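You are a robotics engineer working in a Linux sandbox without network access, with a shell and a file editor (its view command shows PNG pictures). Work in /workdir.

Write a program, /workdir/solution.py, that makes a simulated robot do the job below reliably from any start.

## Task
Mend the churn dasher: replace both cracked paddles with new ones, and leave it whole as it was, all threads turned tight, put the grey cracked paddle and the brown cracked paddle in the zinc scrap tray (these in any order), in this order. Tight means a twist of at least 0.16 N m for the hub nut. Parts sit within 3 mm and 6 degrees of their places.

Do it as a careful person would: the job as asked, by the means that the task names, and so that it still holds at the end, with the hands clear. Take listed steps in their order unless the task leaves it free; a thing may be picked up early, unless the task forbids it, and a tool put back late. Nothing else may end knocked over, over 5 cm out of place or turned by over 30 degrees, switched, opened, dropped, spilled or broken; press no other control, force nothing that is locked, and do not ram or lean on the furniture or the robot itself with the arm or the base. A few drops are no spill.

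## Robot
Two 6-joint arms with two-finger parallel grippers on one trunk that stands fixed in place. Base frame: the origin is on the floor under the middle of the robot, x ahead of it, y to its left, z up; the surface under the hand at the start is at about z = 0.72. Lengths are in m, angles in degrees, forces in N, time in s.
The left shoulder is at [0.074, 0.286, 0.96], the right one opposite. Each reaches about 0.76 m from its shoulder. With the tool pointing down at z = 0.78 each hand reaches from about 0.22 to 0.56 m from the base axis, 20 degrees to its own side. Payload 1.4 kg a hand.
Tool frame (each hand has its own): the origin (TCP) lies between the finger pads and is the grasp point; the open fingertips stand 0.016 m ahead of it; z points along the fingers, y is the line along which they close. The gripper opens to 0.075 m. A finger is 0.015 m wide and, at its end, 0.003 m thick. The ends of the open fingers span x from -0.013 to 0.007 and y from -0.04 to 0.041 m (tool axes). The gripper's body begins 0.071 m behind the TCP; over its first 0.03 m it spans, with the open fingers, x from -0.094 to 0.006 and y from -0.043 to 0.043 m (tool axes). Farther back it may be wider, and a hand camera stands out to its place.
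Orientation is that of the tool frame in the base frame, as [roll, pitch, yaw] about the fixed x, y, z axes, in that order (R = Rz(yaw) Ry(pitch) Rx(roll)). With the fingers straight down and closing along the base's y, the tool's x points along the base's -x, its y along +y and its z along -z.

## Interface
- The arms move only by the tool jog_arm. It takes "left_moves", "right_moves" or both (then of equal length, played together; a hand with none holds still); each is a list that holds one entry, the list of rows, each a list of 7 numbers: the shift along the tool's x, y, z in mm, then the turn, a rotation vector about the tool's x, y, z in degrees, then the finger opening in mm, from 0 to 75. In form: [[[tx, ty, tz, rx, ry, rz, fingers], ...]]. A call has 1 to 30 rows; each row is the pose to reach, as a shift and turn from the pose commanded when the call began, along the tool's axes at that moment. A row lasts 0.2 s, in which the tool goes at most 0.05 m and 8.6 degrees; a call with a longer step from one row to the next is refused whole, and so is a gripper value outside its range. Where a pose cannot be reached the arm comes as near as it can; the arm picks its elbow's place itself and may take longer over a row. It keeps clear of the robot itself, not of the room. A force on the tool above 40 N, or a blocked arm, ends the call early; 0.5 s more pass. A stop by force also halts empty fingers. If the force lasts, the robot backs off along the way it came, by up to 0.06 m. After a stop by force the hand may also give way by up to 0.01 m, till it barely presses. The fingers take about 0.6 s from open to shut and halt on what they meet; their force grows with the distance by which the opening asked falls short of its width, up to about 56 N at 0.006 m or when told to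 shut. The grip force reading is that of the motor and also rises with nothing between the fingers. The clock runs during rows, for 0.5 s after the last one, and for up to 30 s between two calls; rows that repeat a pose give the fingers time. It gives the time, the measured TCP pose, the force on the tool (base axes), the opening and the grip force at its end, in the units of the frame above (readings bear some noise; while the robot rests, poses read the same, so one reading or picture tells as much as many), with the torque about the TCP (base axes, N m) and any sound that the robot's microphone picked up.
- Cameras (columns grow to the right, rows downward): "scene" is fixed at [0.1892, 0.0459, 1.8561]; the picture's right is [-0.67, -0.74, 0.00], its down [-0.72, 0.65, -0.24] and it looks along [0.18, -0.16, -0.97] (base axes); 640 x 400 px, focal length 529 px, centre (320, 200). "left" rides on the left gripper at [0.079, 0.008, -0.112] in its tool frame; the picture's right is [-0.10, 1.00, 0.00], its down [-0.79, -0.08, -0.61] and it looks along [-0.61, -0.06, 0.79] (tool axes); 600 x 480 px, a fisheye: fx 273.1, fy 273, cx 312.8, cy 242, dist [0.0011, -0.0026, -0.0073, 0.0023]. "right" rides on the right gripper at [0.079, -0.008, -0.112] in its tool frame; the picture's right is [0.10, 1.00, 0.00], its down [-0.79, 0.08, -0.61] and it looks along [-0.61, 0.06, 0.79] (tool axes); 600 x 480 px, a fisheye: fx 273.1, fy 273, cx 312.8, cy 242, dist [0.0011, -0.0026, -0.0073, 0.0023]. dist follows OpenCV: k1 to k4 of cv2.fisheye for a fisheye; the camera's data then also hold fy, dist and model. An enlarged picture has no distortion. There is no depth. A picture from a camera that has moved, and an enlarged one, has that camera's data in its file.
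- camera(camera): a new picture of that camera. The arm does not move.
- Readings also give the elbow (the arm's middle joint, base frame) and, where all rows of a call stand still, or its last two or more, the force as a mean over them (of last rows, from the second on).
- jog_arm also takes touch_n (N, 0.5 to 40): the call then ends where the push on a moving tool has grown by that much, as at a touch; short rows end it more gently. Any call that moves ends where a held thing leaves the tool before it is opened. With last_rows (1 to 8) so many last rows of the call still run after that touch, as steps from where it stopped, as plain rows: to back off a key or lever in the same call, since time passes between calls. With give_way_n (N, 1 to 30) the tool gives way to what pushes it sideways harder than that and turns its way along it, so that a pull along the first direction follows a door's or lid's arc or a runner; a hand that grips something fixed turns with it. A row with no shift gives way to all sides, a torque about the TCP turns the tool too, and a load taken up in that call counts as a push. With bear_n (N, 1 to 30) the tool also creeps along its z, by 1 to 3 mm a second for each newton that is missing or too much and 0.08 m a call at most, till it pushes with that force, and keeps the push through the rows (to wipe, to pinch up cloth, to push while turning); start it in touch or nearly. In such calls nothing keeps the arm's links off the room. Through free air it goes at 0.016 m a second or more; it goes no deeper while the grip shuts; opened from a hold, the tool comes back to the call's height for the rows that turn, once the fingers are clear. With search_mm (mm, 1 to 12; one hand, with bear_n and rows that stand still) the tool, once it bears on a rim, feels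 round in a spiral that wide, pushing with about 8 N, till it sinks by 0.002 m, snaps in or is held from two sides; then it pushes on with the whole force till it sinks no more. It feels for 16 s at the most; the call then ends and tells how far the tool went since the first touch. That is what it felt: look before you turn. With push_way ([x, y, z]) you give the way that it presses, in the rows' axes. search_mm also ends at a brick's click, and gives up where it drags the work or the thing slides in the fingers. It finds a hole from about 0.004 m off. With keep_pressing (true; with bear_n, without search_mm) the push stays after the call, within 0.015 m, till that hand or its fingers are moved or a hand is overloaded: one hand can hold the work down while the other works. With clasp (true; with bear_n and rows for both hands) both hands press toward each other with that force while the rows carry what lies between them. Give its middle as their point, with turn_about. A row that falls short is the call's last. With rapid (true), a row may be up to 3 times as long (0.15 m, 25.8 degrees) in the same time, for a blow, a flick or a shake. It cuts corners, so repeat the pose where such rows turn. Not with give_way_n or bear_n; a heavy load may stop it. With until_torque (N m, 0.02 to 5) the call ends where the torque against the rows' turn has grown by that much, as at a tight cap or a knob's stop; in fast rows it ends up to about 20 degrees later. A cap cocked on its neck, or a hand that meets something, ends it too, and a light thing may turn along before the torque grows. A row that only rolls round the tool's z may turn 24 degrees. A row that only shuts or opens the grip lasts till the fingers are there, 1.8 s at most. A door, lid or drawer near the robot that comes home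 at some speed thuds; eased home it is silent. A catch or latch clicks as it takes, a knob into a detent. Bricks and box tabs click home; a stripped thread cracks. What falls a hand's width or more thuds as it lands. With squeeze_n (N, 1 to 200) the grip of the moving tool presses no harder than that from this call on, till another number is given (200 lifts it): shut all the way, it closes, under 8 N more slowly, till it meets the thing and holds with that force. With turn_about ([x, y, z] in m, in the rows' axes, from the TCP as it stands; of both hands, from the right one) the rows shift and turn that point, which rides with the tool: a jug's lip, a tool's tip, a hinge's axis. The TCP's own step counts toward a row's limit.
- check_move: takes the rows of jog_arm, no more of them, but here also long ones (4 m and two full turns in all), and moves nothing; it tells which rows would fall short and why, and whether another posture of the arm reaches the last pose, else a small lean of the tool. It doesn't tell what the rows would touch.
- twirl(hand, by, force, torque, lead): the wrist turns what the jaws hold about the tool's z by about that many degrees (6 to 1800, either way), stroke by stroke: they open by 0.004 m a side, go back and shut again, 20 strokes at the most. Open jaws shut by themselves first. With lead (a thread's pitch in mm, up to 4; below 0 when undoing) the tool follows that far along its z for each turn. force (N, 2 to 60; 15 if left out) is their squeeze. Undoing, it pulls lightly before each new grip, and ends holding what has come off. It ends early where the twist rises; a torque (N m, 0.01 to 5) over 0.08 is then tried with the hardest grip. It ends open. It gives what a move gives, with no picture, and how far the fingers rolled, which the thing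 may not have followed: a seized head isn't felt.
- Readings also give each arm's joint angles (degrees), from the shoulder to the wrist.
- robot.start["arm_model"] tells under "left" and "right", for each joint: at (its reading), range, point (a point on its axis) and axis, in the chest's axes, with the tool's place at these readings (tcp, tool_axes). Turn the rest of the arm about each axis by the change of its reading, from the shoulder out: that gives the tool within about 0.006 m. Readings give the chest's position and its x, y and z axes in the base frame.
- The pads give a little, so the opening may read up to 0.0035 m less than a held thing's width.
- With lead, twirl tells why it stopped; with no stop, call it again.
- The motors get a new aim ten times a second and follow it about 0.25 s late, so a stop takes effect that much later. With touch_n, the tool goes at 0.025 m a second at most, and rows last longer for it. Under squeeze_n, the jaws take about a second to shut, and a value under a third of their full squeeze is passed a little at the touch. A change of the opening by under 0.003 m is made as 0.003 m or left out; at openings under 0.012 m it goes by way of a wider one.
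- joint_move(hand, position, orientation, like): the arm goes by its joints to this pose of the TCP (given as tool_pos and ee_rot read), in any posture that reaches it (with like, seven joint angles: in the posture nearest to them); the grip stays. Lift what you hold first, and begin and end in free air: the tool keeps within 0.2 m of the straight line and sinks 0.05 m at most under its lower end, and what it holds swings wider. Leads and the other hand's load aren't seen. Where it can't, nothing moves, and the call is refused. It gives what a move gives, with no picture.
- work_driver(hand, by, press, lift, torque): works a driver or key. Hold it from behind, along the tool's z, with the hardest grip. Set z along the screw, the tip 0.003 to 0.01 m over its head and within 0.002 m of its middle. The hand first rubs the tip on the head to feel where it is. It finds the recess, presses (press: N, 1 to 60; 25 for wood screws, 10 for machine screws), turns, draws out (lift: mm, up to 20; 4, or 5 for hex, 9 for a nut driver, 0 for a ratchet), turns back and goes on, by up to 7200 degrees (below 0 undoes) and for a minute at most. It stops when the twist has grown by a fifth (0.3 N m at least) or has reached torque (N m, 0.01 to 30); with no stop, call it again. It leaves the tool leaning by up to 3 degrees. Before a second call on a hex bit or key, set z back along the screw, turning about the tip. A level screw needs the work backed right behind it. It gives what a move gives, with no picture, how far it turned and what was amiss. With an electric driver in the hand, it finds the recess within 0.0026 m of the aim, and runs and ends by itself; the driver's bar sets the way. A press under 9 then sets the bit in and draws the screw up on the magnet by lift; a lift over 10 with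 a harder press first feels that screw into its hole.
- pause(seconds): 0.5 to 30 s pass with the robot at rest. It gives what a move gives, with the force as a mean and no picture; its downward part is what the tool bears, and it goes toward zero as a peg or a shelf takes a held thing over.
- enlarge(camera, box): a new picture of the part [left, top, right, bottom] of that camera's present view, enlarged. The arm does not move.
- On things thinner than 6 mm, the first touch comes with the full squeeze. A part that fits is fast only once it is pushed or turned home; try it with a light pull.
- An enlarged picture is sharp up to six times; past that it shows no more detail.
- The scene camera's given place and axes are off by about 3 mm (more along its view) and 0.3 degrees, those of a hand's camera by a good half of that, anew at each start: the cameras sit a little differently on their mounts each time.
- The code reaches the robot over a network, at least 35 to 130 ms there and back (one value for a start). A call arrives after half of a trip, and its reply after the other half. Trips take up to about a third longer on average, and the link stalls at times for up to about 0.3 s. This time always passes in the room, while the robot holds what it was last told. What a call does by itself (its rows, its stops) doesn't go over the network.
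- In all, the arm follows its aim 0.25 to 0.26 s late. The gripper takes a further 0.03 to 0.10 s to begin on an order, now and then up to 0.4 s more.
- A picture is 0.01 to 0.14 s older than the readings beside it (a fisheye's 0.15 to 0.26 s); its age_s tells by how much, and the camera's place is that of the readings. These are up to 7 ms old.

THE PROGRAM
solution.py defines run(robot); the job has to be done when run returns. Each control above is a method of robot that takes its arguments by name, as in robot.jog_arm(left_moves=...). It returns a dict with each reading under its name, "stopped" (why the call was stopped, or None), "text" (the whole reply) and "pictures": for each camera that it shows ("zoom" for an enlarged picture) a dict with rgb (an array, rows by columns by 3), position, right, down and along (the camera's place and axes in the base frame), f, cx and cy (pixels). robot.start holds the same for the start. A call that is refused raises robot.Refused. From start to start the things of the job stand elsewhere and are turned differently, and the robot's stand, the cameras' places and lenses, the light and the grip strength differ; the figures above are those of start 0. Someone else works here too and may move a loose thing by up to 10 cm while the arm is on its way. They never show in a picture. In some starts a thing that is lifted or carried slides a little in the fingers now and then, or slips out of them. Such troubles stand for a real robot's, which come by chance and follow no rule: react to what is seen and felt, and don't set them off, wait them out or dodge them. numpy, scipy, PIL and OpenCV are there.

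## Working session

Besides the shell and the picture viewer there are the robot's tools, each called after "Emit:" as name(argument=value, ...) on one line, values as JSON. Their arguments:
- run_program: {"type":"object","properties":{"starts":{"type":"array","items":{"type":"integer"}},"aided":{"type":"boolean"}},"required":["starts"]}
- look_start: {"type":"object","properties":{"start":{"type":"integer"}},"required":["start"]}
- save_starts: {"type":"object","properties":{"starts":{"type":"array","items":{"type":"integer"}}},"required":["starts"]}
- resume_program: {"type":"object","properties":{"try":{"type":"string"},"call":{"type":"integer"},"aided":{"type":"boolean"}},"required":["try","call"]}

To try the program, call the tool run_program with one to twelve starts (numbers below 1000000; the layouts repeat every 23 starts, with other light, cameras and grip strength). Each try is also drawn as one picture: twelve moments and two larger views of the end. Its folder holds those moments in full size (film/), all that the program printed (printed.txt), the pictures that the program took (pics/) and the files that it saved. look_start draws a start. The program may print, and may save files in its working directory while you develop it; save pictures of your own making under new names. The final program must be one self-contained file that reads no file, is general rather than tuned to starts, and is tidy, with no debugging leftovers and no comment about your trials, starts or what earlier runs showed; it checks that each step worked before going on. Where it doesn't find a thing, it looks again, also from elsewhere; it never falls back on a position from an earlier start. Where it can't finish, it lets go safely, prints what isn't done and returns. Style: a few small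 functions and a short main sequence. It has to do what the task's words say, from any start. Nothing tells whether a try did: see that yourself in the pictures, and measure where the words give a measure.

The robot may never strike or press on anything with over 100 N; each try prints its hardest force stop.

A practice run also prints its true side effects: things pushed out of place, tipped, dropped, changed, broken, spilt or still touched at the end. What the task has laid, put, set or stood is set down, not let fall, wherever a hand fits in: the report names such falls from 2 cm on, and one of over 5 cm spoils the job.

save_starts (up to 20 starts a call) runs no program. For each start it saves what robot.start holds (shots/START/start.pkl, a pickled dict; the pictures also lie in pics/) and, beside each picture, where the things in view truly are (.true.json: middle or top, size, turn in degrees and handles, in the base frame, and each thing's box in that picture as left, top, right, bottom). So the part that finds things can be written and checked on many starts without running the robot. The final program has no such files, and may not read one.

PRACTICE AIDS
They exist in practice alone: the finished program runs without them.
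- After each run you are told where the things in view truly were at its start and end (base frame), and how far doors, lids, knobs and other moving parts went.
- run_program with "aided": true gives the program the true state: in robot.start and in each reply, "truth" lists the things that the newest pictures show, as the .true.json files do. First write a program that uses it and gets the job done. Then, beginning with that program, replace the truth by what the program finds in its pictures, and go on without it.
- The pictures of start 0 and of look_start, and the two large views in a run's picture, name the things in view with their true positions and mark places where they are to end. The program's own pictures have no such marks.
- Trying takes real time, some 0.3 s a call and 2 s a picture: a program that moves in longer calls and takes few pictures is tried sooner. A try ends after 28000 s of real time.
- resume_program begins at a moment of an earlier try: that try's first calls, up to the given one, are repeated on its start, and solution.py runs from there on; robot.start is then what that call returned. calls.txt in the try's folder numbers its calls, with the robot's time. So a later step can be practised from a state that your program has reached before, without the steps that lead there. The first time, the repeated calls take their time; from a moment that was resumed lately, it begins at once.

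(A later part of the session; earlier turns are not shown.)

```bash
cd /workdir; sed -n '45,260p' runs/011_start3/log.txt | cut -c1-230
```

```text
48 95.1 r move<set_down<take_off_nut 2 [442.3 -422.1 747.9|-179.8 16.6 -119.9] lag (4.4 1.3 6.1|-0.0 -0.7 0.5) F [-1.  0.  2.] Mz -0.04 op 29.6   TRUE-EST [5. 3. 4.] yaw -47.0/-120 tilt 1/0
49 96.1 r fingers<release<set_down<take_off_ 1 [442.5 -422.1 747.1|-179.7 16.6 -119.9] lag (4.6 1.3 5.3|-0.1 -0.8 0.5) F [1. 0. 0.] Mz -0.02 op 59.7   
50 97.2 r back_off<release<set_down<take_off 3 [426.2 -430.9 781.0|178.2 16.1 -121.2] lag (-4.9 4.6 -8.3|0.6 1.1 -0.2) F [-2.  1. -1.] Mz -0.03 op 59.7   
  LOOK hub nut  #51 [0.58] n126 d(0.3 -0.9 -0.7|-0.7 0.4 8.6)  TRUE-EST [5. 4. 2.] yaw -47.0/-111 tilt 0/1 cpu 0.2 
===== take_out 0 at call 51
52 100.8 r travel<pick<take_out 10 [406.1 -278.5 891.8|-179.4 20.9 -135.8] lag (1.7 -2.1 4.1|0.1 -0.9 0.1) F [-2. -1. -0.] Mz 0.07 op 35.5   
  LOOK dasher  #53 [0.69 0.21] n701 d(-2.7 1.7 -4.3|0.0 0.7 0.8)  TRUE-EST [ 1. -3.  2.] yaw -90.0/1 tilt 0/0 cpu 0.4 off [-0.   2.3 -2.8  3.3 -0.3 -1.6] mount (1.7 2.4 3.4|0.2 0.2 -0.0)
  LOOK grey paddle  #54 [0.72 0.61 0.39] n193 d(1.2 -0.4 3.2|0.1 -0.5 -0.0)  TRUE-EST [ 0. -2.  2.] yaw -135.0/-134 tilt 1/0 cpu 0.3 
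55 102.9 r move<pick<take_out 3 [414.3 -268.2 862.9|179.6 19.7 -134.4] lag (2.0 -1.5 5.3|0.2 -0.7 0.2) F [-1. -0.  1.] Mz -0.02 op 35.5   
56 104.1 r move<pick<take_out 3 [420.2 -262.0 838.8|179.5 19.6 -134.3] lag (2.5 -0.9 5.9|0.2 -0.4 0.4) F [-2. -1.  1.] Mz 0.02 op 35.5   
57 105.2 r fingers<pick<take_out 1 [421.0 -261.7 838.9|179.7 19.6 -134.4] lag (3.3 -0.6 6.0|0.1 -0.5 0.2) F [ 0. -1.  0.] Mz 0.03 op 8.2   
58 107.8 r pick<take_out 10 [418.5 -261.9 935.0|178.5 18.3 -134.8] lag (-1.9 -1.8 -8.5|0.1 1.0 0.2) F [ 0. -1. -2.] Mz 0.05 op 8.2   TRUE-EST [-0. -2. -1.] yaw -135.0/-134 tilt 1/2
  INSPECT grey paddle  #59 [0.57 0.54 0.5 ] n141 d(0.1 -0.7 2.6|-0.6 0.1 0.3)  TRUE-EST [-0. -1. -4.] yaw -135.0/-134 tilt 1/2 cpu 0.3 
60 112.1 r travel<set_down<take_out 17 [581.9 -380.6 826.3|179.4 20.4 150.2] lag (-1.2 2.9 2.2|0.1 -0.1 0.6) F [-8.  1. -1.] Mz 0.08 op 8.2   TRUE-EST [5. 3. 3.] yaw 150.0/151 tilt 1/0
  INSPECT grey paddle  #61 [0.63 0.61 0.55] n142 d(1.0 -0.5 -0.5|-0.1 -0.3 -0.4)  TRUE-EST [4. 4. 3.] yaw 150.0/150 tilt 1/0 cpu 0.3 
62 113.4 r move<set_down<take_out 2 [585.0 -383.0 806.9|179.4 20.4 150.1] lag (1.8 2.8 6.6|0.2 -0.6 0.8) F [ 4. -0.  1.] Mz 0.05 op 8.2   TRUE-EST [4. 4. 4.] yaw 150.0/150 tilt 1/0
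63 114.6 r move<set_down<take_out 3 [581.3 -382.9 794.5|179.7 19.8 149.9] lag (1.2 2.8 7.4|0.3 -0.5 0.7) F [2. 0. 1.] Mz 0.04 op 8.2   TRUE-EST [4. 4. 4.] yaw 149.0/150 tilt 0/0
64 115.5 r fingers<release<set_down<take_out 1 [581.5 -383.3 794.4|179.8 19.9 149.9] lag (1.4 2.4 7.3|0.2 -0.5 0.6) F [-1. -0.  1.] Mz 0.00 op 36.0   
65 116.7 r back_off<release<set_down<take_out 3 [567.6 -378.4 831.4|-180.0 19.5 149.9] lag (2.5 -0.6 -3.6|0.2 -0.2 0.7) F [ 5. -1. -0.] Mz 0.06 op 36.0   
  LOOK grey paddle  #66 [0.68 0.45 0.18] n240 d(3.0 2.6 -1.0|-0.5 -0.3 0.1)  TRUE-EST [1. 1. 1.] yaw 149.0/150 tilt 0/0 cpu 0.3 
===== take_out 1 at call 66
67 120.9 r travel<pick<take_out 13 [403.1 -175.1 886.9|179.4 29.6 135.5] lag (1.3 0.4 5.3|0.6 -0.5 0.2) F [-1. -1.  0.] Mz 0.02 op 36.0   
  LOOK dasher  #68 [0.65 0.25] n607 d(-0.2 1.6 -0.4|-0.5 -0.1 0.1)  TRUE-EST [ 1. -4.  2.] yaw -90.0/0 tilt 0/0 cpu 0.5 off [ 0.   1.9 -2.5  3.3 -0.2 -1. ] mount (1.6 2.5 4.3|0.3 0.2 -0.0)
  LOOK brown paddle  #69 [0.62 0.55 0.48] n193 d(5.1 2.0 0.9|0.9 0.4 6.8)  TRUE-EST [ 1. -4.  2.] yaw 135.0/135 tilt 1/0 cpu 0.2 
70 122.9 r move<pick<take_out 3 [409.7 -178.5 859.9|179.7 29.9 135.0] lag (1.0 4.3 5.7|1.1 -0.6 0.1) F [-0.  0.  2.] Mz -0.04 op 36.0   
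71 124.1 r move<pick<take_out 3 [419.3 -192.8 837.8|-179.8 30.6 135.2] lag (1.6 2.7 5.6|0.8 -0.9 0.1) F [-0. -0.  2.] Mz -0.03 op 36.0   
72 125.2 r fingers<pick<take_out 1 [419.9 -191.9 834.9|-179.8 30.4 135.2] lag (2.2 3.6 2.7|1.0 -0.8 0.1) F [-1.  0.  1.] Mz 0.04 op 8.0   
73 127.6 r pick<take_out 9 [417.6 -194.5 929.6|-177.3 29.5 136.5] lag (-2.6 1.0 -9.5|0.1 1.6 0.2) F [ 1.  1. -2.] Mz 0.00 op 8.0   TRUE-EST [ 1. -3. -1.] yaw 135.0/135 tilt 3/2
  INSPECT brown paddle  #74 [0.61 0.58 0.57] n141 d(1.2 -1.4 1.9|-2.6 -2.8 0.4)  TRUE-EST [ 0. -1. -3.] yaw 135.0/135 tilt 3/4 cpu 0.2 
75 131.2 r travel<set_down<take_out 13 [339.1 -346.9 824.8|-179.9 26.9 149.8] lag (1.6 1.3 3.5|-0.2 -0.5 -0.0) F [-2.  0.  1.] Mz 0.01 op 8.0   TRUE-EST [-3.  4. -8.] yaw 150.0/150 tilt 5/1
  INSPECT brown paddle  #76 [0.68 0.66 0.62] n144 d(-0.4 0.1 -3.9|2.5 4.7 -0.1)  TRUE-EST [-2.  4. -4.] yaw 150.0/150 tilt 5/5 cpu 0.2 
77 132.5 r move<set_down<take_out 2 [334.5 -348.5 802.6|179.3 30.8 149.2] lag (1.1 -0.3 3.1|0.7 -0.0 -0.4) F [ 0. -1.  1.] Mz -0.02 op 8.0   TRUE-EST [-3.  3. -4.] yaw 150.0/150 tilt 1/1
78 133.4 r move<set_down<take_out 2 [337.8 -347.6 797.5|179.7 32.3 149.7] lag (3.5 -0.9 6.7|0.6 -0.7 -0.4) F [-2. -1.  8.] Mz 0.02 op 8.0   TRUE-EST [-3.  3. -3.] yaw 150.0/150 tilt 1/1
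79 134.2 r move<set_down<take_out 1 [338.9 -347.5 796.5|179.8 32.8 150.0] lag (7.0 -1.4 9.5|0.2 -1.7 -0.2) F [-3.  0. 11.] Mz 0.01 op 7.8   TRUE-EST [-3.  3. -2.] yaw 150.0/150 tilt 0/1
80 135.2 r move<set_down<take_out 1 [338.4 -348.3 796.6|179.9 32.8 150.0] lag (10.0 -2.7 12.3|-0.4 -2.7 -0.1) F [-3.  1. 10.] Mz -0.05 op 7.8   TRUE-EST [-2.  4. -2.] yaw 150.0/150 tilt 0/1
81 136.5 r fingers<release<set_down<take_out 1 [339.3 -348.3 797.5|179.9 33.0 149.9] lag (10.9 -2.7 13.2|-0.5 -2.9 -0.2) F [0. 0. 0.] Mz 0.02 op 35.9   
82 137.7 r back_off<release<set_down<take_out 3 [312.2 -334.2 830.2|-179.3 31.3 150.9] lag (1.7 -0.3 0.1|0.4 0.1 0.3) F [ 2. -1. -0.] Mz 0.02 op 35.9   
  LOOK brown paddle  #83 [0.5  0.42 0.24] n239 d(-1.4 1.6 2.2|-0.5 0.3 -0.0)  TRUE-EST [-1.  2. -4.] yaw 150.0/150 tilt 0/1 cpu 0.2 
===== fit_new 0 at call 83
84 140.7 r withdraw<travel<overlook<study<fit 10 [239.3 -499.0 979.5|-179.7 0.1 150.1] lag (-0.7 1.0 -0.6|-0.3 0.1 0.0) F [-3.  2. -3.] Mz 0.01 op 35.9   
85 144.4 l travel<overlook<study<fit_new 16 [526.4 212.4 875.6|179.9 14.5 124.7] lag (-3.4 4.1 4.1|0.5 0.2 0.8) F [-6.  2. -1.] Mz -0.03 op 75.0   
  LOOK paddle rest  #86 [0.68 0.36 0.24] n677 d(0.4 -5.3 -5.1|-0.5 0.0 -0.7)  TRUE-EST [-3.  3.  1.] yaw -113.0/-23 tilt 0/0 cpu 0.4 off [-0.2 -0.2 -0.4  0.7 -0.6 -0.2] mount (0.0 0.8 -0.7|-0.0 -0.0 -0.0)
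87 147.7 l travel<overlook<study<fit_new 10 [530.7 204.8 877.9|-179.1 15.1 -146.5] lag (1.0 -0.0 6.5|-0.7 -0.6 -0.3) F [-2.  2.  1.] Mz -0.08 op 75.0   
  LOOK paddle rest  #88 [0.64 0.63 0.23] n677 d(-2.3 4.6 0.8|0.5 -0.0 1.7)  TRUE-EST [-1.  2.  0.] yaw -113.0/-21 tilt 0/0 cpu 0.3 off [-0.1 -0.3 -0.4  0.5 -0.5 -1.1] mount (-1.2 0.1 -1.6|0.2 -0.0 0.1)
89 150.7 l travel<pick<fit_new 8 [507.1 185.4 864.2|179.5 20.8 159.9] lag (2.8 2.5 9.5|0.1 -0.8 0.9) F [-1.  1.  2.] Mz 0.05 op 36.0   
  LOOK paddle rest  #90 [0.63 0.33 0.28] n597 d(-1.9 0.4 -1.1|0.1 0.6 -1.5)  TRUE-EST [-2.  2.  1.] yaw -113.0/-23 tilt 0/0 cpu 0.4 off [-0.1  0.  -1.   0.7 -0.5 -0.9] mount (-1.2 -0.0 -1.5|0.1 -0.1 0.1)
  LOOK new paddle  #91 [0.72 0.31] n121 d(0.9 0.2 0.4|-0.2 -0.3 0.0)  TRUE-EST [-2.  2.  1.] yaw -23.0/-23 tilt 0/0 cpu 0.2 
92 153.0 l move<pick<fit_new 3 [513.0 179.5 827.7|179.9 20.0 157.2] lag (2.9 1.7 6.3|0.2 -0.9 0.7) F [-5.  1.  1.] Mz 0.04 op 36.0   
93 153.9 l move<pick<fit_new 2 [515.6 178.3 803.8|-179.7 18.5 157.3] lag (-2.8 3.2 2.9|0.6 0.5 0.4) F [-5.  1.  1.] Mz 0.03 op 36.0   
94 154.7 l move<pick<fit_new 1 [521.5 175.9 805.2|-179.8 20.0 157.4] lag (-2.9 2.3 0.6|0.5 0.5 0.2) F [2. 0. 0.] Mz -0.02 op 36.0   
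95 155.4 l move<pick<fit_new 1 [522.3 176.0 805.3|-179.8 20.2 157.4] lag (-2.2 1.5 -1.6|0.3 0.3 0.1) F [-1.  0. -0.] Mz 0.00 op 36.0   
96 156.4 l fingers<pick<fit_new 1 [522.3 175.8 805.4|-179.8 20.2 157.3] lag (-2.2 1.3 -1.5|0.3 0.3 -0.0) F [ 0.  0. -0.] Mz -0.04 op 8.2   
97 157.7 l pick<fit_new 4 [522.6 176.0 843.3|-179.6 19.4 157.4] lag (-2.8 2.6 -11.5|0.6 1.3 0.3) F [ 2. -0. -2.] Mz 0.01 op 8.2   TRUE-EST [-1.  2. -0.] yaw -23.0/-23 tilt 1/1
  INSPECT new paddle  #98 [0.8  0.5  0.48] n119 d(0.9 -0.2 0.5|0.4 -0.2 0.1)  TRUE-EST [-2.  2. -1.] yaw -23.0/-23 tilt 1/1 cpu 0.2 
99 160.7 l travel<set_down<fit_new 10 [307.4 208.1 825.7|-179.9 19.7 90.5] lag (2.4 2.3 2.2|0.5 -0.3 0.6) F [2. 0. 1.] Mz 0.01 op 8.2   TRUE-EST [-2.  1.  1.] yaw -90.0/-89 tilt 1/1
  INSPECT new paddle  #100 [0.73 0.6  0.57] n101 d(0.0 -0.1 -0.1|0.0 0.0 -0.0)  TRUE-EST [-2.  1.  1.] yaw -90.0/-89 tilt 1/1 cpu 0.2 
101 162.1 l move<set_down<fit_new 2 [304.4 204.9 802.5|-179.6 20.3 89.9] lag (2.0 1.3 3.1|0.4 -0.3 0.5) F [ 0. -0.  0.] Mz 0.01 op 8.2   TRUE-EST [-3.  2.  1.] yaw -90.0/-90 tilt 0/0
102 163.0 l move<set_down<fit_new 2 [305.0 205.9 792.2|-179.6 20.2 89.9] lag (2.2 1.3 2.8|0.4 -0.3 0.3) F [ 1. -0.  1.] Mz 0.01 op 8.2   TRUE-EST [-3.  1.  2.] yaw -91.0/-90 tilt 0/0
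103 164.0 l fingers<release<set_down<fit_new 1 [304.5 205.9 791.4|-179.5 20.2 89.7] lag (1.7 1.3 2.0|0.4 -0.2 0.1) F [ 0. -0.  1.] Mz 0.03 op 36.0   
104 165.1 l back_off<release<set_down<fit_new 3 [300.5 223.2 830.1|-178.5 20.0 89.9] lag (-3.3 1.7 -4.9|0.6 0.7 0.3) F [-1. -1. -1.] Mz 0.06 op 36.0   
  LOOK new paddle  #105 [0.73] n148 d(-0.4 1.5 1.0|-0.1 0.5 0.1)  TRUE-EST [-3. -1.  0.] yaw -91.0/-90 tilt 0/0 cpu 0.1 
106 168.8 l withdraw<travel<pick<fit_new 14 [241.0 498.5 978.4|-179.8 0.4 -150.5] lag (1.0 -1.5 -1.6|0.1 -0.5 -0.5) F [-1. -1. -0.] Mz -0.03 op 36.0   
107 175.2 r travel<pick<fit_new 29 [306.8 175.6 841.1|179.3 29.1 -91.1] lag (1.6 -7.1 1.7|-0.8 0.2 -0.8) F [-2. -3.  1.] Mz -0.01 op 35.9   
  LOOK new paddle  #108 [0.63 0.22 0.1 ] n236 d(-15.7 18.9 3.4|0.4 -0.3 -0.6)  TRUE-EST [ 13. -19.  -3.] yaw -91.0/-91 tilt 0/0 cpu 0.2 
!!! the new paddle has been moved
109 177.0 r travel<pick<fit_new 4 [291.2 200.1 849.8|-179.9 31.0 -90.4] lag (2.3 -1.0 7.5|0.7 -0.3 0.1) F [-3. -7. -1.] Mz 0.04 op 35.9   
  LOOK new paddle  #110 [0.62 0.49 0.22] n224 d(1.7 -9.9 -1.5|-0.4 0.2 0.2)  TRUE-EST [ 11. -10.  -2.] yaw -91.0/-90 tilt 0/0 cpu 0.2 
111 178.6 r move<pick<fit_new 3 [290.1 201.9 816.6|179.2 29.6 -90.7] lag (1.7 -2.8 4.7|0.4 -0.0 0.2) F [-3. -5.  1.] Mz -0.01 op 35.9   
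112 179.6 r move<pick<fit_new 2 [290.2 214.8 796.4|179.0 29.6 -91.0] lag (1.3 -4.1 3.6|0.0 0.3 0.1) F [-3. -8. -0.] Mz 0.09 op 35.9   
113 180.3 r move<pick<fit_new 1 [291.8 218.5 798.5|179.5 30.1 -90.7] lag (2.4 -2.1 4.5|0.2 0.3 -0.0) F [-2. -4. -0.] Mz 0.00 op 35.9   
114 181.1 r move<pick<fit_new 1 [291.7 219.2 799.1|179.6 30.3 -90.6] lag (3.3 0.6 5.9|0.6 0.2 -0.0) F [ 2.  1. -0.] Mz 0.03 op 35.9   
115 182.2 r fingers<pick<fit_new 1 [291.5 219.2 798.7|179.6 30.3 -90.6] lag (3.1 0.6 5.5|0.6 0.2 -0.0) F [1. 0. 0.] Mz 0.05 op 8.0   
116 183.4 r pick<fit_new 3 [289.1 214.4 809.7|178.8 28.5 -90.9] lag (-0.0 -6.9 -14.8|-1.6 1.0 0.0) F [ 2.  3. -2.] Mz 0.03 op 8.0   TRUE-EST [ 12. -10.  -3.] yaw -91.0/-90 tilt 2/2
  INSPECT new paddle  #117 [0.54 0.53 0.52] n146 d(0.4 3.3 1.2|6.5 -0.1 0.1)  TRUE-EST [ 12. -13.  -4.] yaw -91.0/-90 tilt 2/5 cpu 0.2 
118 188.9 r travel<mate<fit_new 23 [423.1 -257.3 954.9|-179.3 24.0 -135.0] lag (1.8 0.8 4.5|-0.1 -0.6 -0.2) F [-2.  1. -0.] Mz 0.02 op 8.0   TRUE-EST [-1. -2. -6.] yaw -135.0/-135 tilt 6/1
  LOOK dasher  #119 [0.67 0.56 0.29] n409 d(-1.4 -2.3 1.2|0.2 0.7 -0.7)  TRUE-EST [ 1. -2.  1.] yaw -90.0/-0 tilt 0/1 cpu 0.3 off [ 0.   1.9 -2.4  3.2 -0.3 -1.3] mount (1.8 2.5 4.7|0.3 0.2 -0.0)
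120 190.5 r move<mate<fit_new 2 [420.7 -260.8 942.0|179.7 23.3 -135.4] lag (0.1 0.3 4.4|-0.3 -0.6 -0.1) F [ 0. -1. -0.] Mz 0.03 op 8.0   TRUE-EST [-2. -3. -5.] yaw -135.0/-135 tilt 6/1
  INSPECT new paddle  #121 [0.68 0.67 0.65] n146 d(-2.4 -2.5 -1.6|-4.6 4.8 0.2)  TRUE-EST [ 0. -0. -3.] yaw -135.0/-135 tilt 6/7 cpu 0.2 
122 192.0 r move<mate<fit_new 2 [422.5 -262.3 929.0|179.3 28.9 -136.0] lag (0.6 -1.5 -2.5|-0.8 0.4 -0.1) F [2. 1. 1.] Mz -0.04 op 8.0   TRUE-EST [ 0.  1. -5.] yaw -136.0/-135 tilt 1/2
123 192.9 r move<mate<fit_new 2 [421.8 -260.4 934.3|179.6 29.7 -135.7] lag (0.3 -1.3 -3.9|-1.0 0.7 -0.1) F [5. 1. 0.] Mz 0.01 op 8.0   TRUE-EST [ 0. -0. -6.] yaw -136.0/-135 tilt 0/1
124 193.8 r move<mate<fit_new 1 [421.7 -260.8 934.7|179.6 29.8 -135.7] lag (-0.1 -1.6 -5.0|-1.1 0.9 0.0) F [-2.  0. -2.] Mz 0.03 op 8.0   TRUE-EST [ 0.  0. -5.] yaw -136.0/-135 tilt 0/1
125 195.0 r mate<fit_new 3 [421.3 -262.3 923.9|-179.9 30.1 -135.6] lag (-0.5 -3.1 2.1|-1.2 0.4 -0.1) F [ 3. -0.  2.] Mz 0.01 op 8.0   TRUE-EST [ 1.  1. -4.] yaw -136.0/-135 tilt 0/0
126 196.9 r mate<fit_new 7 [421.3 -261.8 845.8|-179.7 30.2 -135.6] lag (-0.5 -2.5 3.2|-1.2 0.2 -0.2) F [ 1. -0.  1.] Mz 0.01 op 8.0   TRUE-EST [ 0.  0. -3.] yaw -136.0/-135 tilt 1/0
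127 197.7 r mate<fit_new 1 [421.5 -261.9 843.6|-179.7 30.3 -135.7] lag (-0.3 -2.6 7.8|-1.2 0.1 -0.2) F [-2. -1.  7.] Mz 0.05 op 8.0   TRUE-EST [ 0.  0. -2.] yaw -136.0/-135 tilt 1/0
128 198.4 r mate<fit_new 1 [421.9 -262.8 842.7|180.0 30.8 -136.1] lag (0.0 -3.5 16.7|-0.6 -0.1 -0.5) F [-3. -1. 15.] Mz 0.12 op 8.0   TRUE-EST [-0. -0. -2.] yaw -136.0/-136 tilt 1/0
129 199.8 r fingers<release<mate<fit_new 1 [422.0 -262.8 844.2|179.9 31.0 -136.0] lag (0.1 -3.5 18.2|-0.4 -0.2 -0.3) F [-1. -0.  1.] Mz 0.01 op 36.0   
130 201.1 r back_off<release<mate<fit_new 4 [399.2 -279.6 882.6|178.7 31.1 -136.9] lag (-4.4 -0.3 -8.3|-0.2 1.4 -0.4) F [ 0.  1. -2.] Mz -0.05 op 36.0   
  LOOK dasher  #131 [0.66 0.65 0.32] n521 d(5.3 -1.2 4.7|0.0 -1.0 0.2)  TRUE-EST [ 2. -1. -3.] yaw -90.0/0 tilt 0/0 cpu 0.4 off [ 0.   1.1 -1.3  2.9 -0.2 -1.4] mount (1.5 2.4 4.4|0.3 0.3 0.0)
  GAUGE new paddle  #132 [0.79 0.55 0.52] n92 d(-0.8 0.0 -1.1|0.0 0.0 0.5) => -1.1 TRUE-EST [ 2. -1. -3.] yaw -134.0/-135 tilt 1/0 cpu 0.1 
===== fit_new 1 at call 132
133 205.3 r withdraw<travel<pick<fit_new 11 [240.8 -497.7 978.8|179.3 0.2 150.8] lag (0.8 2.3 -1.2|0.5 -0.4 0.8) F [-1.  2. -1.] Mz 0.01 op 36.0   
134 209.0 l travel<pick<fit_new 16 [524.3 241.4 856.8|179.8 18.8 157.6] lag (-4.0 3.1 2.6|0.5 0.6 0.2) F [-3.  0. -0.] Mz -0.03 op 36.0   
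  LOOK paddle rest  #135 [0.67 0.21] n466 d(1.2 -1.2 0.1|0.1 -0.2 -0.2)  TRUE-EST [-3.  4.  1.] yaw -113.0/-23 tilt 0/0 cpu 0.3 off [-0.1  0.  -0.9  0.6 -0.4 -0.6] mount (-1.3 -0.0 -1.8|0.1 -0.1 0.0)
  LOOK new paddle  #136 [0.71 0.4  0.33] n158 d(0.4 2.2 -0.0|-0.1 -0.1 0.5)  TRUE-EST [-2.  1.  1.] yaw -23.0/-23 tilt 0/0 cpu 0.2 
137 211.1 l move<pick<fit_new 3 [538.7 236.3 832.8|179.5 20.5 157.1] lag (-2.1 3.5 4.7|0.6 -0.0 0.1) F [-1.  1.  0.] Mz -0.02 op 36.0   
138 212.2 l move<pick<fit_new 3 [544.2 233.5 805.4|-179.8 19.7 157.4] lag (-2.6 4.2 3.1|0.5 0.3 0.1) F [-4.  0.  0.] Mz 0.02 op 36.0   
139 213.0 l move<pick<fit_new 1 [544.7 232.4 806.0|-179.8 19.9 157.3] lag (-2.9 3.8 1.9|0.2 0.4 -0.0) F [-4.  0.  1.] Mz -0.03 op 36.0   
140 214.2 l fingers<pick<fit_new 1 [545.3 230.8 806.1|180.0 20.1 157.1] lag (-2.3 2.2 2.0|0.3 0.1 -0.2) F [-3.  1.  1.] Mz -0.05 op 8.0   
141 215.7 l pick<fit_new 5 [545.0 230.4 840.4|-179.6 18.9 157.2] lag (-3.3 3.9 -12.6|0.6 1.5 0.1) F [-3.  1. -2.] Mz -0.04 op 8.0   TRUE-EST [-2.  2. -1.] yaw -23.0/-23 tilt 1/1
  INSPECT new paddle  #142 [0.8  0.55 0.54] n120 d(0.6 -0.0 0.6|0.6 -0.4 0.1)  TRUE-EST [-2.  2. -1.] yaw -23.0/-23 tilt 1/1 cpu 0.2 
143 219.0 l travel<set_down<fit_new 11 [306.5 207.7 825.4|-179.5 19.5 90.6] lag (1.4 2.3 1.1|0.5 -0.2 0.5) F [-0. -0.  0.] Mz 0.04 op 8.0   TRUE-EST [-2.  0.  1.] yaw -89.0/-89 tilt 1/1
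< truncated lines 102-132 >
...2 [0.6  0.58 0.55] n128 d(-1.7 1.7 -1.5|-0.3 0.2 -0.5)  TRUE-EST [7. 2. 3.] yaw -47.0/-112 tilt 0/1 cpu 0.2 
173 260.1 r move<pick<screw_on_nut 3 [442.8 -433.0 770.2|-179.7 16.9 -111.6] lag (2.3 -5.4 6.2|-0.8 -0.6 0.1) F [-0. -1.  1.] Mz 0.04 op 59.8   
174 261.3 r move<pick<screw_on_nut 3 [442.2 -421.0 742.5|179.9 16.9 -112.0] lag (2.3 -5.8 5.9|-0.8 -0.8 0.1) F [-0. -0.  2.] Mz 0.04 op 59.8   
175 262.4 r fingers<pick<screw_on_nut 1 [441.3 -420.1 741.1|179.6 17.0 -112.2] lag (1.4 -4.9 4.4|-0.6 -0.6 -0.1) F [-1. -0.  2.] Mz -0.02 op 30.3   
176 263.6 r pick<screw_on_nut 3 [432.1 -416.8 756.8|177.5 16.9 -112.8] lag (-6.6 -2.0 -8.4|-0.2 1.3 0.1) F [-1.  1. -2.] Mz 0.02 op 30.3   TRUE-EST [7. 2. 1.] yaw -47.0/-112 tilt 2/3
  INSPECT hub nut  #177 [0.25 0.15 0.14] n98 d(1.4 3.8 0.9|9.0 -3.4 -0.4)  TRUE-EST [ 6. -0.  0.] yaw -47.0/-112 tilt 2/9 cpu 0.2 
178 267.0 r travel<mate<screw_on_nut 13 [449.0 -231.2 918.9|-179.4 8.9 -119.5] lag (-0.5 -2.6 1.2|0.2 -0.2 -0.0) F [-1.  0.  0.] Mz 0.03 op 30.3   TRUE-EST [ 5. -3. -0.] yaw -54.0/-120 tilt 8/1
  LOOK dasher  #179 [0.67 0.25 0.24] n616 d(-1.8 0.3 -1.9|-0.1 0.3 0.0)  TRUE-EST [ 6. -3. -0.] yaw -90.0/1 tilt 0/0 cpu 0.5 off [-0.1  1.  -1.1  2.7 -0.4 -1.5] mount (1.8 2.3 3.9|0.4 0.3 0.0)
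180 268.7 r move<mate<screw_on_nut 2 [450.4 -227.2 911.0|-179.3 9.2 -119.1] lag (1.6 -1.5 6.4|0.7 -1.0 0.2) F [2. 0. 1.] Mz 0.01 op 29.8   TRUE-EST [ 6. -3. -0.] yaw -49.0/-119 tilt 8/1
  INSPECT hub nut  #181 [0.25 0.21 0.19] n98 d(0.4 0.6 -0.0|1.6 -1.1 0.0)  TRUE-EST [ 6. -3. -0.] yaw -49.0/-119 tilt 8/3 cpu 0.2 
182 270.2 r move<mate<screw_on_nut 3 [446.4 -228.6 894.5|179.5 5.9 -119.6] lag (-0.1 -1.7 2.7|0.6 -0.2 0.1) F [-3.  1.  2.] Mz 0.05 op 29.8   TRUE-EST [ 6. -3.  0.] yaw -49.0/-120 tilt 11/1
183 270.9 r move<mate<screw_on_nut 1 [446.6 -228.4 894.9|179.6 5.8 -119.6] lag (-1.8 -1.8 -0.5|0.3 0.5 -0.0) F [-2. -1. -1.] Mz 0.06 op 29.8   TRUE-EST [ 6. -3. -0.] yaw -49.0/-120 tilt 11/1
184 271.7 r move<mate<screw_on_nut 1 [447.5 -228.3 895.2|179.8 6.0 -119.5] lag (-2.5 -1.8 -3.5|0.2 1.0 -0.1) F [-1. -1. -1.] Mz 0.01 op 29.8   TRUE-EST [ 7. -3. -0.] yaw -49.0/-119 tilt 11/1
185 272.8 r mate<screw_on_nut 3 [452.4 -227.0 892.7|-179.3 6.8 -119.4] lag (2.3 -0.5 12.3|0.4 -0.2 -0.1) F [4. 1. 8.] Mz 0.03 op 29.8   TRUE-EST [ 5. -3.  1.] yaw -50.0/-120 tilt 10/1
186 289.6 r feel_round<mate<screw_on_nut 1 [451.1 -226.6 892.7|-175.1 10.0 -118.3] lag (0.7 -0.1 12.8|1.3 -5.3 0.4) F [-3. -2.  6.] Mz 0.06 op 29.8   TRUE-EST [ 7. -4.  1.] yaw -49.0/-119 tilt 9/6
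187 290.5 r move<mate<screw_on_nut 2 [446.6 -227.2 889.0|179.4 5.4 -119.2] lag (-1.7 1.2 -17.1|-0.6 1.1 0.3) F [-2. -0. -2.] Mz 0.03 op 29.8   TRUE-EST [ 9. -3.  1.] yaw -49.0/-119 tilt 12/1
  INSPECT hub nut  #188 [0.24 0.23 0.19] n98 d(0.1 0.2 -0.1|0.4 -0.3 0.0)  TRUE-EST [ 9. -3.  1.] yaw -49.0/-119 tilt 12/1 cpu 0.2 
189 291.8 r move<mate<screw_on_nut 2 [447.1 -228.5 893.7|179.1 5.0 -119.6] lag (-2.5 1.2 -21.7|-0.9 2.4 0.3) F [-2. -1. -1.] Mz 0.01 op 29.8   TRUE-EST [ 8. -1.  0.] yaw -49.0/-119 tilt 12/1
190 292.6 r move<mate<screw_on_nut 1 [446.9 -228.8 895.0|179.1 5.1 -119.6] lag (-3.7 0.8 -25.0|-1.2 3.6 0.2) F [ 5.  1. -0.] Mz 0.00 op 29.8   TRUE-EST [ 7. -1. -0.] yaw -49.0/-119 tilt 12/1
191 293.5 r move<mate<screw_on_nut 1 [440.3 -230.1 897.6|178.5 4.7 -119.8] lag (-11.6 -0.9 -26.0|-1.5 5.5 0.1) F [ 1.  0. -1.] Mz 0.03 op 29.8   TRUE-EST [ 6. -2. -1.] yaw -49.0/-120 tilt 13/2
192 294.6 r mate<screw_on_nut 3 [439.5 -230.5 895.1|178.9 5.0 -119.7] lag (-13.6 -1.5 -10.6|-1.4 5.0 0.1) F [4. 1. 6.] Mz 0.06 op 29.8   TRUE-EST [ 6. -1.  1.] yaw -49.0/-120 tilt 12/2
193 311.4 r feel_round<mate<screw_on_nut 1 [436.9 -227.5 892.9|-176.5 8.9 -119.1] lag (-16.4 1.5 -12.1|-0.1 -0.9 0.1) F [-3. -0.  4.] Mz 0.07 op 29.8   TRUE-EST [ 7. -4.  1.] yaw -50.0/-119 tilt 9/5
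194 312.3 r move<mate<screw_on_nut 2 [439.1 -227.9 894.6|178.2 3.8 -119.8] lag (-9.3 0.5 -11.9|-0.9 2.6 -0.2) F [-4. -1.  1.] Mz -0.01 op 29.8   TRUE-EST [ 8. -3.  1.] yaw -49.0/-120 tilt 13/3
  INSPECT hub nut  #195 [0.22 0.2  0.19] n99 d(0.2 0.4 -0.3|0.7 -0.5 -0.0)  TRUE-EST [ 8. -3.  2.] yaw -49.0/-120 tilt 13/2 cpu 0.2 
196 313.6 r move<mate<screw_on_nut 2 [440.9 -229.1 894.7|178.4 3.9 -119.9] lag (-16.6 0.0 -16.5|-1.1 4.6 -0.6) F [-2.  0.  1.] Mz -0.03 op 29.8   TRUE-EST [ 6. -2.  2.] yaw -49.0/-120 tilt 13/2
197 314.5 r move<mate<screw_on_nut 2 [443.1 -228.8 895.1|178.3 4.0 -119.8] lag (-21.6 -0.2 -20.8|-1.1 6.6 -0.7) F [1. 1. 0.] Mz -0.07 op 29.8   TRUE-EST [ 5. -1.  1.] yaw -49.0/-120 tilt 13/2
198 315.5 r move<mate<screw_on_nut 2 [450.7 -227.5 894.7|179.8 5.1 -119.6] lag (-19.1 0.8 -25.3|-0.9 6.7 -0.8) F [ 2.  1. -0.] Mz -0.01 op 29.8   TRUE-EST [ 5. -1. -0.] yaw -49.0/-120 tilt 12/0
199 316.6 r mate<screw_on_nut 3 [449.4 -228.6 888.2|-179.6 5.1 -119.6] lag (-21.4 -0.5 -13.8|-1.2 6.1 -0.9) F [3. 2. 7.] Mz 0.00 op 29.8   TRUE-EST [ 5. -1.  1.] yaw -49.0/-120 tilt 11/0
200 317.6 r fingers<release<mate<screw_on_nut 1 [449.7 -228.2 884.0|-179.4 5.3 -119.4] lag (-21.1 -0.1 -18.0|-1.1 5.9 -0.7) F [1. 1. 1.] Mz -0.04 op 59.8   
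201 318.7 r back_off<release<mate<screw_on_nut 3 [448.2 -229.7 922.6|179.7 4.3 -119.6] lag (-18.2 2.8 -33.1|-1.4 7.9 -0.8) F [-1. -0. -2.] Mz -0.06 op 59.8   
  LOOK dasher  #202 [0.6] n783 d(0.4 -1.8 1.6|0.1 -0.0 -0.2)  TRUE-EST [ 5. -2. -1.] yaw -90.0/0 tilt 0/0 cpu 0.5 off [-0.1  1.2 -1.2  2.6 -0.4 -1.5] mount (1.8 2.7 3.9|0.4 0.3 0.0)
  GAUGE hub nut  #203 [0.55 0.54 0.22] n130 d(0.2 0.3 5.2|-0.1 0.4 0.0) => 5.2 TRUE-EST [ 4. -2.  1.] yaw -50.0/-120 tilt 0/0 cpu 0.2 
204 321.8 r travel<reach_nut<tighten<screw_on_ 8 [415.6 -224.7 902.8|-178.8 10.8 179.5] lag (-18.7 3.2 -22.6|-1.0 7.2 0.5) F [ 1.  0. -1.] Mz 0.04 op 59.8   TRUE-EST [ 4. -2.  1.] yaw -50.0/-120 tilt 0/0
  LOOK dasher  #205 [0.52 0.3 ] n671 d(1.7 -1.5 -1.0|0.2 -0.4 -0.6)  TRUE-EST [ 4. -0. -0.] yaw -90.0/-0 tilt 0/0 cpu 0.5 off [-0.1  1.2 -1.2  2.7 -0.4 -1.5] mount (1.9 2.6 3.8|0.4 0.2 -0.0)
  GAUGE hub nut  #206 [0.51 0.23 0.19] n125 d(1.0 0.2 7.4|0.0 1.0 -0.0) => 7.4 TRUE-EST [ 4.  0. -0.] yaw -50.0/-0 tilt 0/0 cpu 0.1 
207 323.8 r move<reach_nut<tighten<screw_on_nu 3 [448.7 -228.4 895.5|-179.9 18.8 178.1] lag (-18.5 3.8 -21.8|-0.8 6.4 -0.2) F [-0.  1.  1.] Mz -0.05 op 59.8   TRUE-EST [ 4.  0. -0.] yaw -50.0/-0 tilt 0/0
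208 325.6 r stroke<tighten<screw_on_nut 6 [449.8 -233.7 890.9|-179.1 17.1 -65.2] lag (-21.9 0.4 -21.9|-1.0 6.2 -0.6) F [-5.  0. -1.] Mz -0.03 op 59.8   TRUE-EST [ 4.  0. -0.] yaw -50.0/-0 tilt 0/0
209 326.3 r move<stroke<tighten<screw_on_nut 1 [451.9 -232.0 888.4|-179.8 17.7 -65.0] lag (-21.5 -1.6 -21.9|-1.2 5.9 -1.1) F [-6. -0. -1.] Mz -0.08 op 59.8   TRUE-EST [ 4.  0. -0.] yaw -50.0/-0 tilt 0/0
210 329.5 r stroke<tighten<screw_on_nut 10 [447.4 -225.3 885.6|-179.6 18.1 85.2] lag (-3.3 0.7 1.7|-0.0 0.4 -0.4) F [-3. -1.  7.] Mz 0.07 op 30.9   TRUE-EST [ 4.  0. -1.] yaw 101.0/-0 tilt 0/0
211 332.0 r stroke<tighten<screw_on_nut 10 [451.5 -229.8 887.4|-180.0 17.8 -64.7] lag (-22.0 0.7 -22.2|-1.2 6.1 -0.7) F [-4.  0. -1.] Mz -0.05 op 60.0   TRUE-EST [ 4.  0. -1.] yaw 101.0/-0 tilt 0/0
212 335.2 r stroke<tighten<screw_on_nut 10 [447.1 -226.9 884.8|-179.6 18.5 85.2] lag (-3.6 -0.9 1.5|-0.4 0.4 -0.4) F [-2. -3.  7.] Mz 0.12 op 30.8   TRUE-EST [ 4.  0. -2.] yaw -108.0/-0 tilt 0/0
213 337.7 r stroke<tighten<screw_on_nut 10 [452.0 -229.5 887.2|-180.0 17.9 -64.8] lag (-21.5 1.0 -21.7|-1.1 6.1 -0.8) F [-6. -0. -2.] Mz -0.04 op 59.8   TRUE-EST [ 4.  0. -2.] yaw -108.0/-0 tilt 0/0
214 340.9 r stroke<tighten<screw_on_nut 10 [447.0 -227.6 884.1|-179.5 18.6 85.0] lag (-3.7 -1.6 1.6|-0.5 0.4 -0.6) F [-3. -1.  8.] Mz 0.12 op 29.9   TRUE-EST [ 4.  0. -3.] yaw 48.0/-0 tilt 0/0
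215 343.5 r stroke<tighten<screw_on_nut 10 [452.0 -228.4 886.6|-179.9 17.9 -64.7] lag (-21.6 2.1 -21.5|-1.1 6.0 -0.8) F [ 1.  0. -0.] Mz -0.08 op 59.8   TRUE-EST [ 4.  0. -3.] yaw 48.0/-0 tilt 0/0
216 346.4 r stroke<tighten<screw_on_nut 10 [446.9 -227.1 883.6|-179.7 18.6 84.9] lag (-3.8 -1.1 1.8|-0.5 0.3 -0.6) F [-3. -3.  7.] Mz 0.08 op 29.9   TRUE-EST [ 4.  0. -3.] yaw -165.0/-0 tilt 0/0
217 348.9 r stroke<tighten<screw_on_nut 10 [451.4 -229.5 885.0|179.9 17.9 -64.6] lag (-22.2 1.0 -22.4|-1.2 6.2 -0.6) F [-5. -1. -1.] Mz -0.06 op 60.0   TRUE-EST [ 4.  0. -3.] yaw -165.0/-0 tilt 0/0
218 352.1 r stroke<tighten<screw_on_nut 10 [447.0 -227.0 882.0|-179.9 18.4 84.9] lag (-3.8 -1.0 1.0|-0.3 0.1 -0.6) F [-4. -1.  6.] Mz 0.11 op 30.3   TRUE-EST [ 4.  0. -4.] yaw -20.0/-0 tilt 0/0
219 354.6 r stroke<tighten<screw_on_nut 10 [450.8 -230.1 885.1|179.9 17.9 -64.7] lag (-22.9 0.4 -21.6|-1.2 6.2 -0.7) F [-5. -0. -1.] Mz -0.04 op 60.2   TRUE-EST [ 4.  0. -4.] yaw -20.0/-0 tilt 0/0
220 357.8 r stroke<tighten<screw_on_nut 10 [446.9 -226.5 882.1|-179.3 18.7 85.0] lag (-3.8 -0.5 1.8|-0.6 0.6 -0.6) F [-2. -0.  7.] Mz 0.06 op 30.4   TRUE-EST [ 4.  0. -5.] yaw 127.0/-0 tilt 0/0
221 360.4 r stroke<tighten<screw_on_nut 10 [451.1 -229.9 883.7|-179.9 17.9 -64.8] lag (-22.6 0.6 -22.2|-1.1 6.0 -0.9) F [-0.  1.  0.] Mz -0.07 op 60.4   TRUE-EST [ 4.  0. -5.] yaw 130.0/-0 tilt 0/0
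222 363.6 r stroke<tighten<screw_on_nut 10 [446.8 -226.4 880.8|-179.6 18.4 85.0] lag (-3.9 -0.4 1.3|-0.3 0.4 -0.6) F [-3. -2.  7.] Mz 0.09 op 30.9   TRUE-EST [ 4.  0. -6.] yaw -81.0/-0 tilt 0/0
223 366.2 r stroke<tighten<screw_on_nut 10 [451.1 -229.8 882.7|-179.9 17.9 -64.6] lag (-22.6 0.7 -22.5|-1.1 6.0 -0.7) F [-3. -0. -1.] Mz -0.04 op 59.8   TRUE-EST [ 4.  0. -5.] yaw -73.0/-0 tilt 0/0
224 369.1 r stroke<tighten<screw_on_nut 10 [446.6 -227.4 880.1|-179.7 18.5 84.8] lag (-4.1 -1.4 1.3|-0.4 0.3 -0.7) F [-1. -2.  7.] Mz 0.08 op 29.9   TRUE-EST [ 4.  0. -6.] yaw 84.0/-0 tilt 0/0
225 371.7 r stroke<tighten<screw_on_nut 10 [450.7 -229.4 882.4|-180.0 17.7 -64.9] lag (-23.1 1.1 -22.1|-1.2 6.1 -0.9) F [-6. -0. -1.] Mz -0.06 op 59.8   TRUE-EST [ 4.  0. -6.] yaw 84.0/-0 tilt 0/0
226 374.6 r stroke<tighten<screw_on_nut 10 [446.8 -226.6 879.8|-179.5 18.7 85.0] lag (-3.9 -0.6 1.6|-0.6 0.4 -0.6) F [-2. -2.  7.] Mz 0.10 op 29.9   TRUE-EST [ 4.  0. -7.] yaw -129.0/-0 tilt 0/0
227 377.2 r stroke<tighten<screw_on_nut 10 [451.0 -229.8 882.7|-180.0 18.0 -64.5] lag (-22.8 0.6 -21.1|-1.1 6.2 -0.5) F [-5.  0. -1.] Mz -0.07 op 60.0   TRUE-EST [ 4.  0. -7.] yaw -129.0/-0 tilt 0/0
228 380.3 r stroke<tighten<screw_on_nut 10 [446.8 -227.1 879.2|-179.8 18.5 84.8] lag (-3.9 -1.1 1.9|-0.4 0.2 -0.7) F [-4. -1.  7.] Mz 0.13 op 30.3   TRUE-EST [ 4.  0. -8.] yaw 16.0/-0 tilt 0/0
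229 382.9 r stroke<tighten<screw_on_nut 10 [451.1 -229.7 881.7|-180.0 18.0 -64.5] lag (-22.8 0.7 -21.3|-1.1 6.2 -0.5) F [-5. -1. -1.] Mz -0.08 op 60.2   TRUE-EST [ 4.  0. -8.] yaw 16.0/-0 tilt 0/0
230 385.6 r stroke<tighten<screw_on_nut 10 [446.9 -226.9 879.2|-179.5 18.6 85.1] lag (-3.8 -0.9 2.6|-0.5 0.4 -0.5) F [-2. -1.  6.] Mz 0.09 op 30.3   TRUE-EST [ 4.  0. -8.] yaw 162.0/-0 tilt 0/0
231 388.2 r stroke<tighten<screw_on_nut 10 [451.0 -229.7 881.0|179.9 18.0 -64.7] lag (-22.9 0.7 -21.9|-1.1 6.2 -0.7) F [-6. -0. -2.] Mz -0.06 op 60.4   TRUE-EST [ 4.  0. -8.] yaw 166.0/-0 tilt 0/0
232 390.1 r stroke<tighten<screw_on_nut 10 [450.9 -226.6 878.2|180.0 18.3 -119.3] lag (-2.3 -0.3 2.5|-7.3 -0.7 155.0) F [-2.  0.  1.] Mz -0.02 op 30.1 stopped in row 4 (right hand): the torque grew by the amount asked; the command
233 391.0 r fingers<tighten<screw_on_nut 1 [451.0 -227.1 878.2|180.0 18.3 -119.4] lag (0.1 -0.5 0.0|-0.0 0.0 -0.1) F [-0. -0. -0.] Mz 0.03 op 60.2   TRUE-EST [ 4.  0. -9.] yaw 135.0/-0 tilt 0/0
234 392.4 r back_off<tighten<screw_on_nut 4 [459.5 -240.1 939.3|-176.1 20.4 -117.9] lag (-3.8 2.5 -9.1|-0.5 2.0 -0.4) F [-1. -0. -2.] Mz -0.03 op 60.2   TRUE-EST [ 4.  0. -9.] yaw 135.0/-0 tilt 0/0
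235 394.5 r travel<reach_nut<tighten<screw_on_ 8 [434.0 -229.6 921.4|-179.9 16.8 178.7] lag (-0.5 -1.8 -3.0|-0.1 1.2 -0.1) F [6. 0. 2.] Mz 0.08 op 60.2   TRUE-EST [ 4.  0. -9.] yaw 135.0/-0 tilt 0/0
  LOOK dasher  #236 [0.55 0.27] n716 d(2.0 1.6 -0.6|-0.1 0.3 -0.1)  TRUE-EST [ 2. -2.  0.] yaw -90.0/-0 tilt 0/0 cpu 0.5 off [-0.   1.1 -1.2  2.7 -0.4 -1.5] mount (1.9 2.4 3.8|0.4 0.2 -0.0)
  GAUGE hub nut  #237 [0.52 0.17 0.15] n127 d(-0.9 -0.0 0.3|0.2 0.5 -0.0) => 0.3 TRUE-EST [ 2. -2. -1.] yaw 135.0/-0 tilt 0/0 cpu 0.1 
238 396.6 r move<reach_nut<tighten<screw_on_nu 4 [449.4 -226.2 892.7|179.8 18.8 178.5] lag (0.3 -0.0 5.8|0.1 0.4 -0.3) F [ 0. -1.  1.] Mz 0.04 op 60.2   TRUE-EST [ 2. -2. -1.] yaw 135.0/-0 tilt 0/0
239 397.3 r move<tighten<screw_on_nut 1 [447.5 -228.0 881.7|179.9 18.4 178.4] lag (-0.4 0.1 6.0|0.2 -0.0 -0.7) F [-1.  0.  1.] Mz -0.03 op 60.2   TRUE-EST [ 2. -2. -1.] yaw 135.0/-0 tilt 0/0
240 398.8 r fingers<tighten<screw_on_nut 1 [447.0 -228.3 880.7|-179.7 18.4 178.8] lag (-0.9 -0.2 5.0|-0.1 -0.1 -0.4) F [-1.  0.  1.] Mz -0.05 op 30.3   TRUE-EST [ 2. -2. -1.] yaw 135.0/-0 tilt 0/0
241 399.7 r tighten<screw_on_nut 2 [446.3 -226.9 880.4|-179.8 18.5 173.1] lag (-0.2 0.5 5.4|0.1 0.3 2.0) F [-1. -1.  2.] Mz 0.36 op 29.8   TRUE-EST [ 2. -2. -1.] yaw 135.0/-0 tilt 0/0
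242 400.5 r tighten<screw_on_nut 1 [446.2 -226.9 880.4|-179.9 18.5 171.0] lag (-0.3 0.0 5.4|0.1 0.2 4.0) F [-1. -2.  3.] Mz 0.64 op 29.6   TRUE-EST [ 2. -2. -1.] yaw 135.0/-0 tilt 0/0
243 401.6 r fingers<tighten<screw_on_nut 1 [447.0 -226.2 880.3|179.8 18.9 167.6] lag (0.5 0.7 5.4|0.4 -0.2 0.7) F [-1. -1.  1.] Mz 0.08 op 59.7   TRUE-EST [ 2. -2. -1.] yaw 135.0/-0 tilt 0/0
244 402.8 r back_off<tighten<screw_on_nut 3 [428.2 -225.0 914.0|-179.6 17.7 167.9] lag (-3.1 -2.2 -7.9|-0.2 1.7 -0.2) F [-0.  0. -2.] Mz 0.03 op 59.7   TRUE-EST [ 2. -2. -1.] yaw 135.0/-0 tilt 0/0
===== scrap 1 at call 244
245 406.6 r travel<pick<scrap 16 [312.9 -395.2 815.4|176.9 -59.8 63.3] lag (-2.5 -0.8 2.7|-1.6 0.4 0.4) F [0. 1. 1.] Mz 0.05 op 74.6   
  LOOK brown paddle  #246 [0.32 0.27 0.19] n217 d(-13.5 -2.2 1.0|0.9 1.0 -6.6) NONE TRUE-EST [-1.  2. -4.] yaw 150.0/150 tilt 0/1 cpu 0.2 
!!! the brown paddle is not where it was
247 410.4 r travel<overlook<outlooks<find 14 [337.9 -349.9 918.7|179.8 13.8 169.2] lag (-4.2 0.1 -1.5|0.4 1.2 -0.7) F [-1. -1. -0.] Mz -0.03 op 74.6   
  FIND brown paddle  #248 [0.77 0.74 0.66] n54 d(-128.0 71.0 39.0|86.1 -31.0 -30.8) #249 [0.75 0.74 0.19] n49 d(39.0 18.8 -39.0|98.4 1.4 71.2)  TRUE-EST [ -9. -62.  83.] yaw 45.0/-133 tilt 0/90 cpu 6.7 [495.9 -136.2 726.0|-90.0 3.
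250 421.7 r travel<pick<scrap 21 [460.4 -111.3 780.4|-176.7 -27.0 -45.3] lag (-2.1 -2.3 2.1|0.6 0.7 -0.7) F [-1. -2.  2.] Mz -0.02 op 74.6   
  LOOK brown paddle  #251 [0.1  0.07 0.05] n152 d(-39.0 -15.6 -0.2|0.0 0.0 -0.8) NONE TRUE-EST [ -9. -62.  83.] yaw 45.0/-133 tilt 0/90 cpu 0.2 
!!! the brown paddle is not where it was
251 421.7 r travel<overlook<outlooks<find 14 [460.4 -111.3 780.4|-176.7 -27.0 -45.3] lag (-38.5 24.3 -138.3|-53.2 5.1 106.3) F [-1. -2.  2.] Mz -0.02 op 74.6   
  FIND brown paddle  raised TRUE-EST [ -9. -62.  83.] yaw 45.0/-133 tilt 0/90 cpu 0.0 [495.9 -136.2 726.0|-90.0 3.0 -133.0]
end at 251 of 252 (jog_arm)
```

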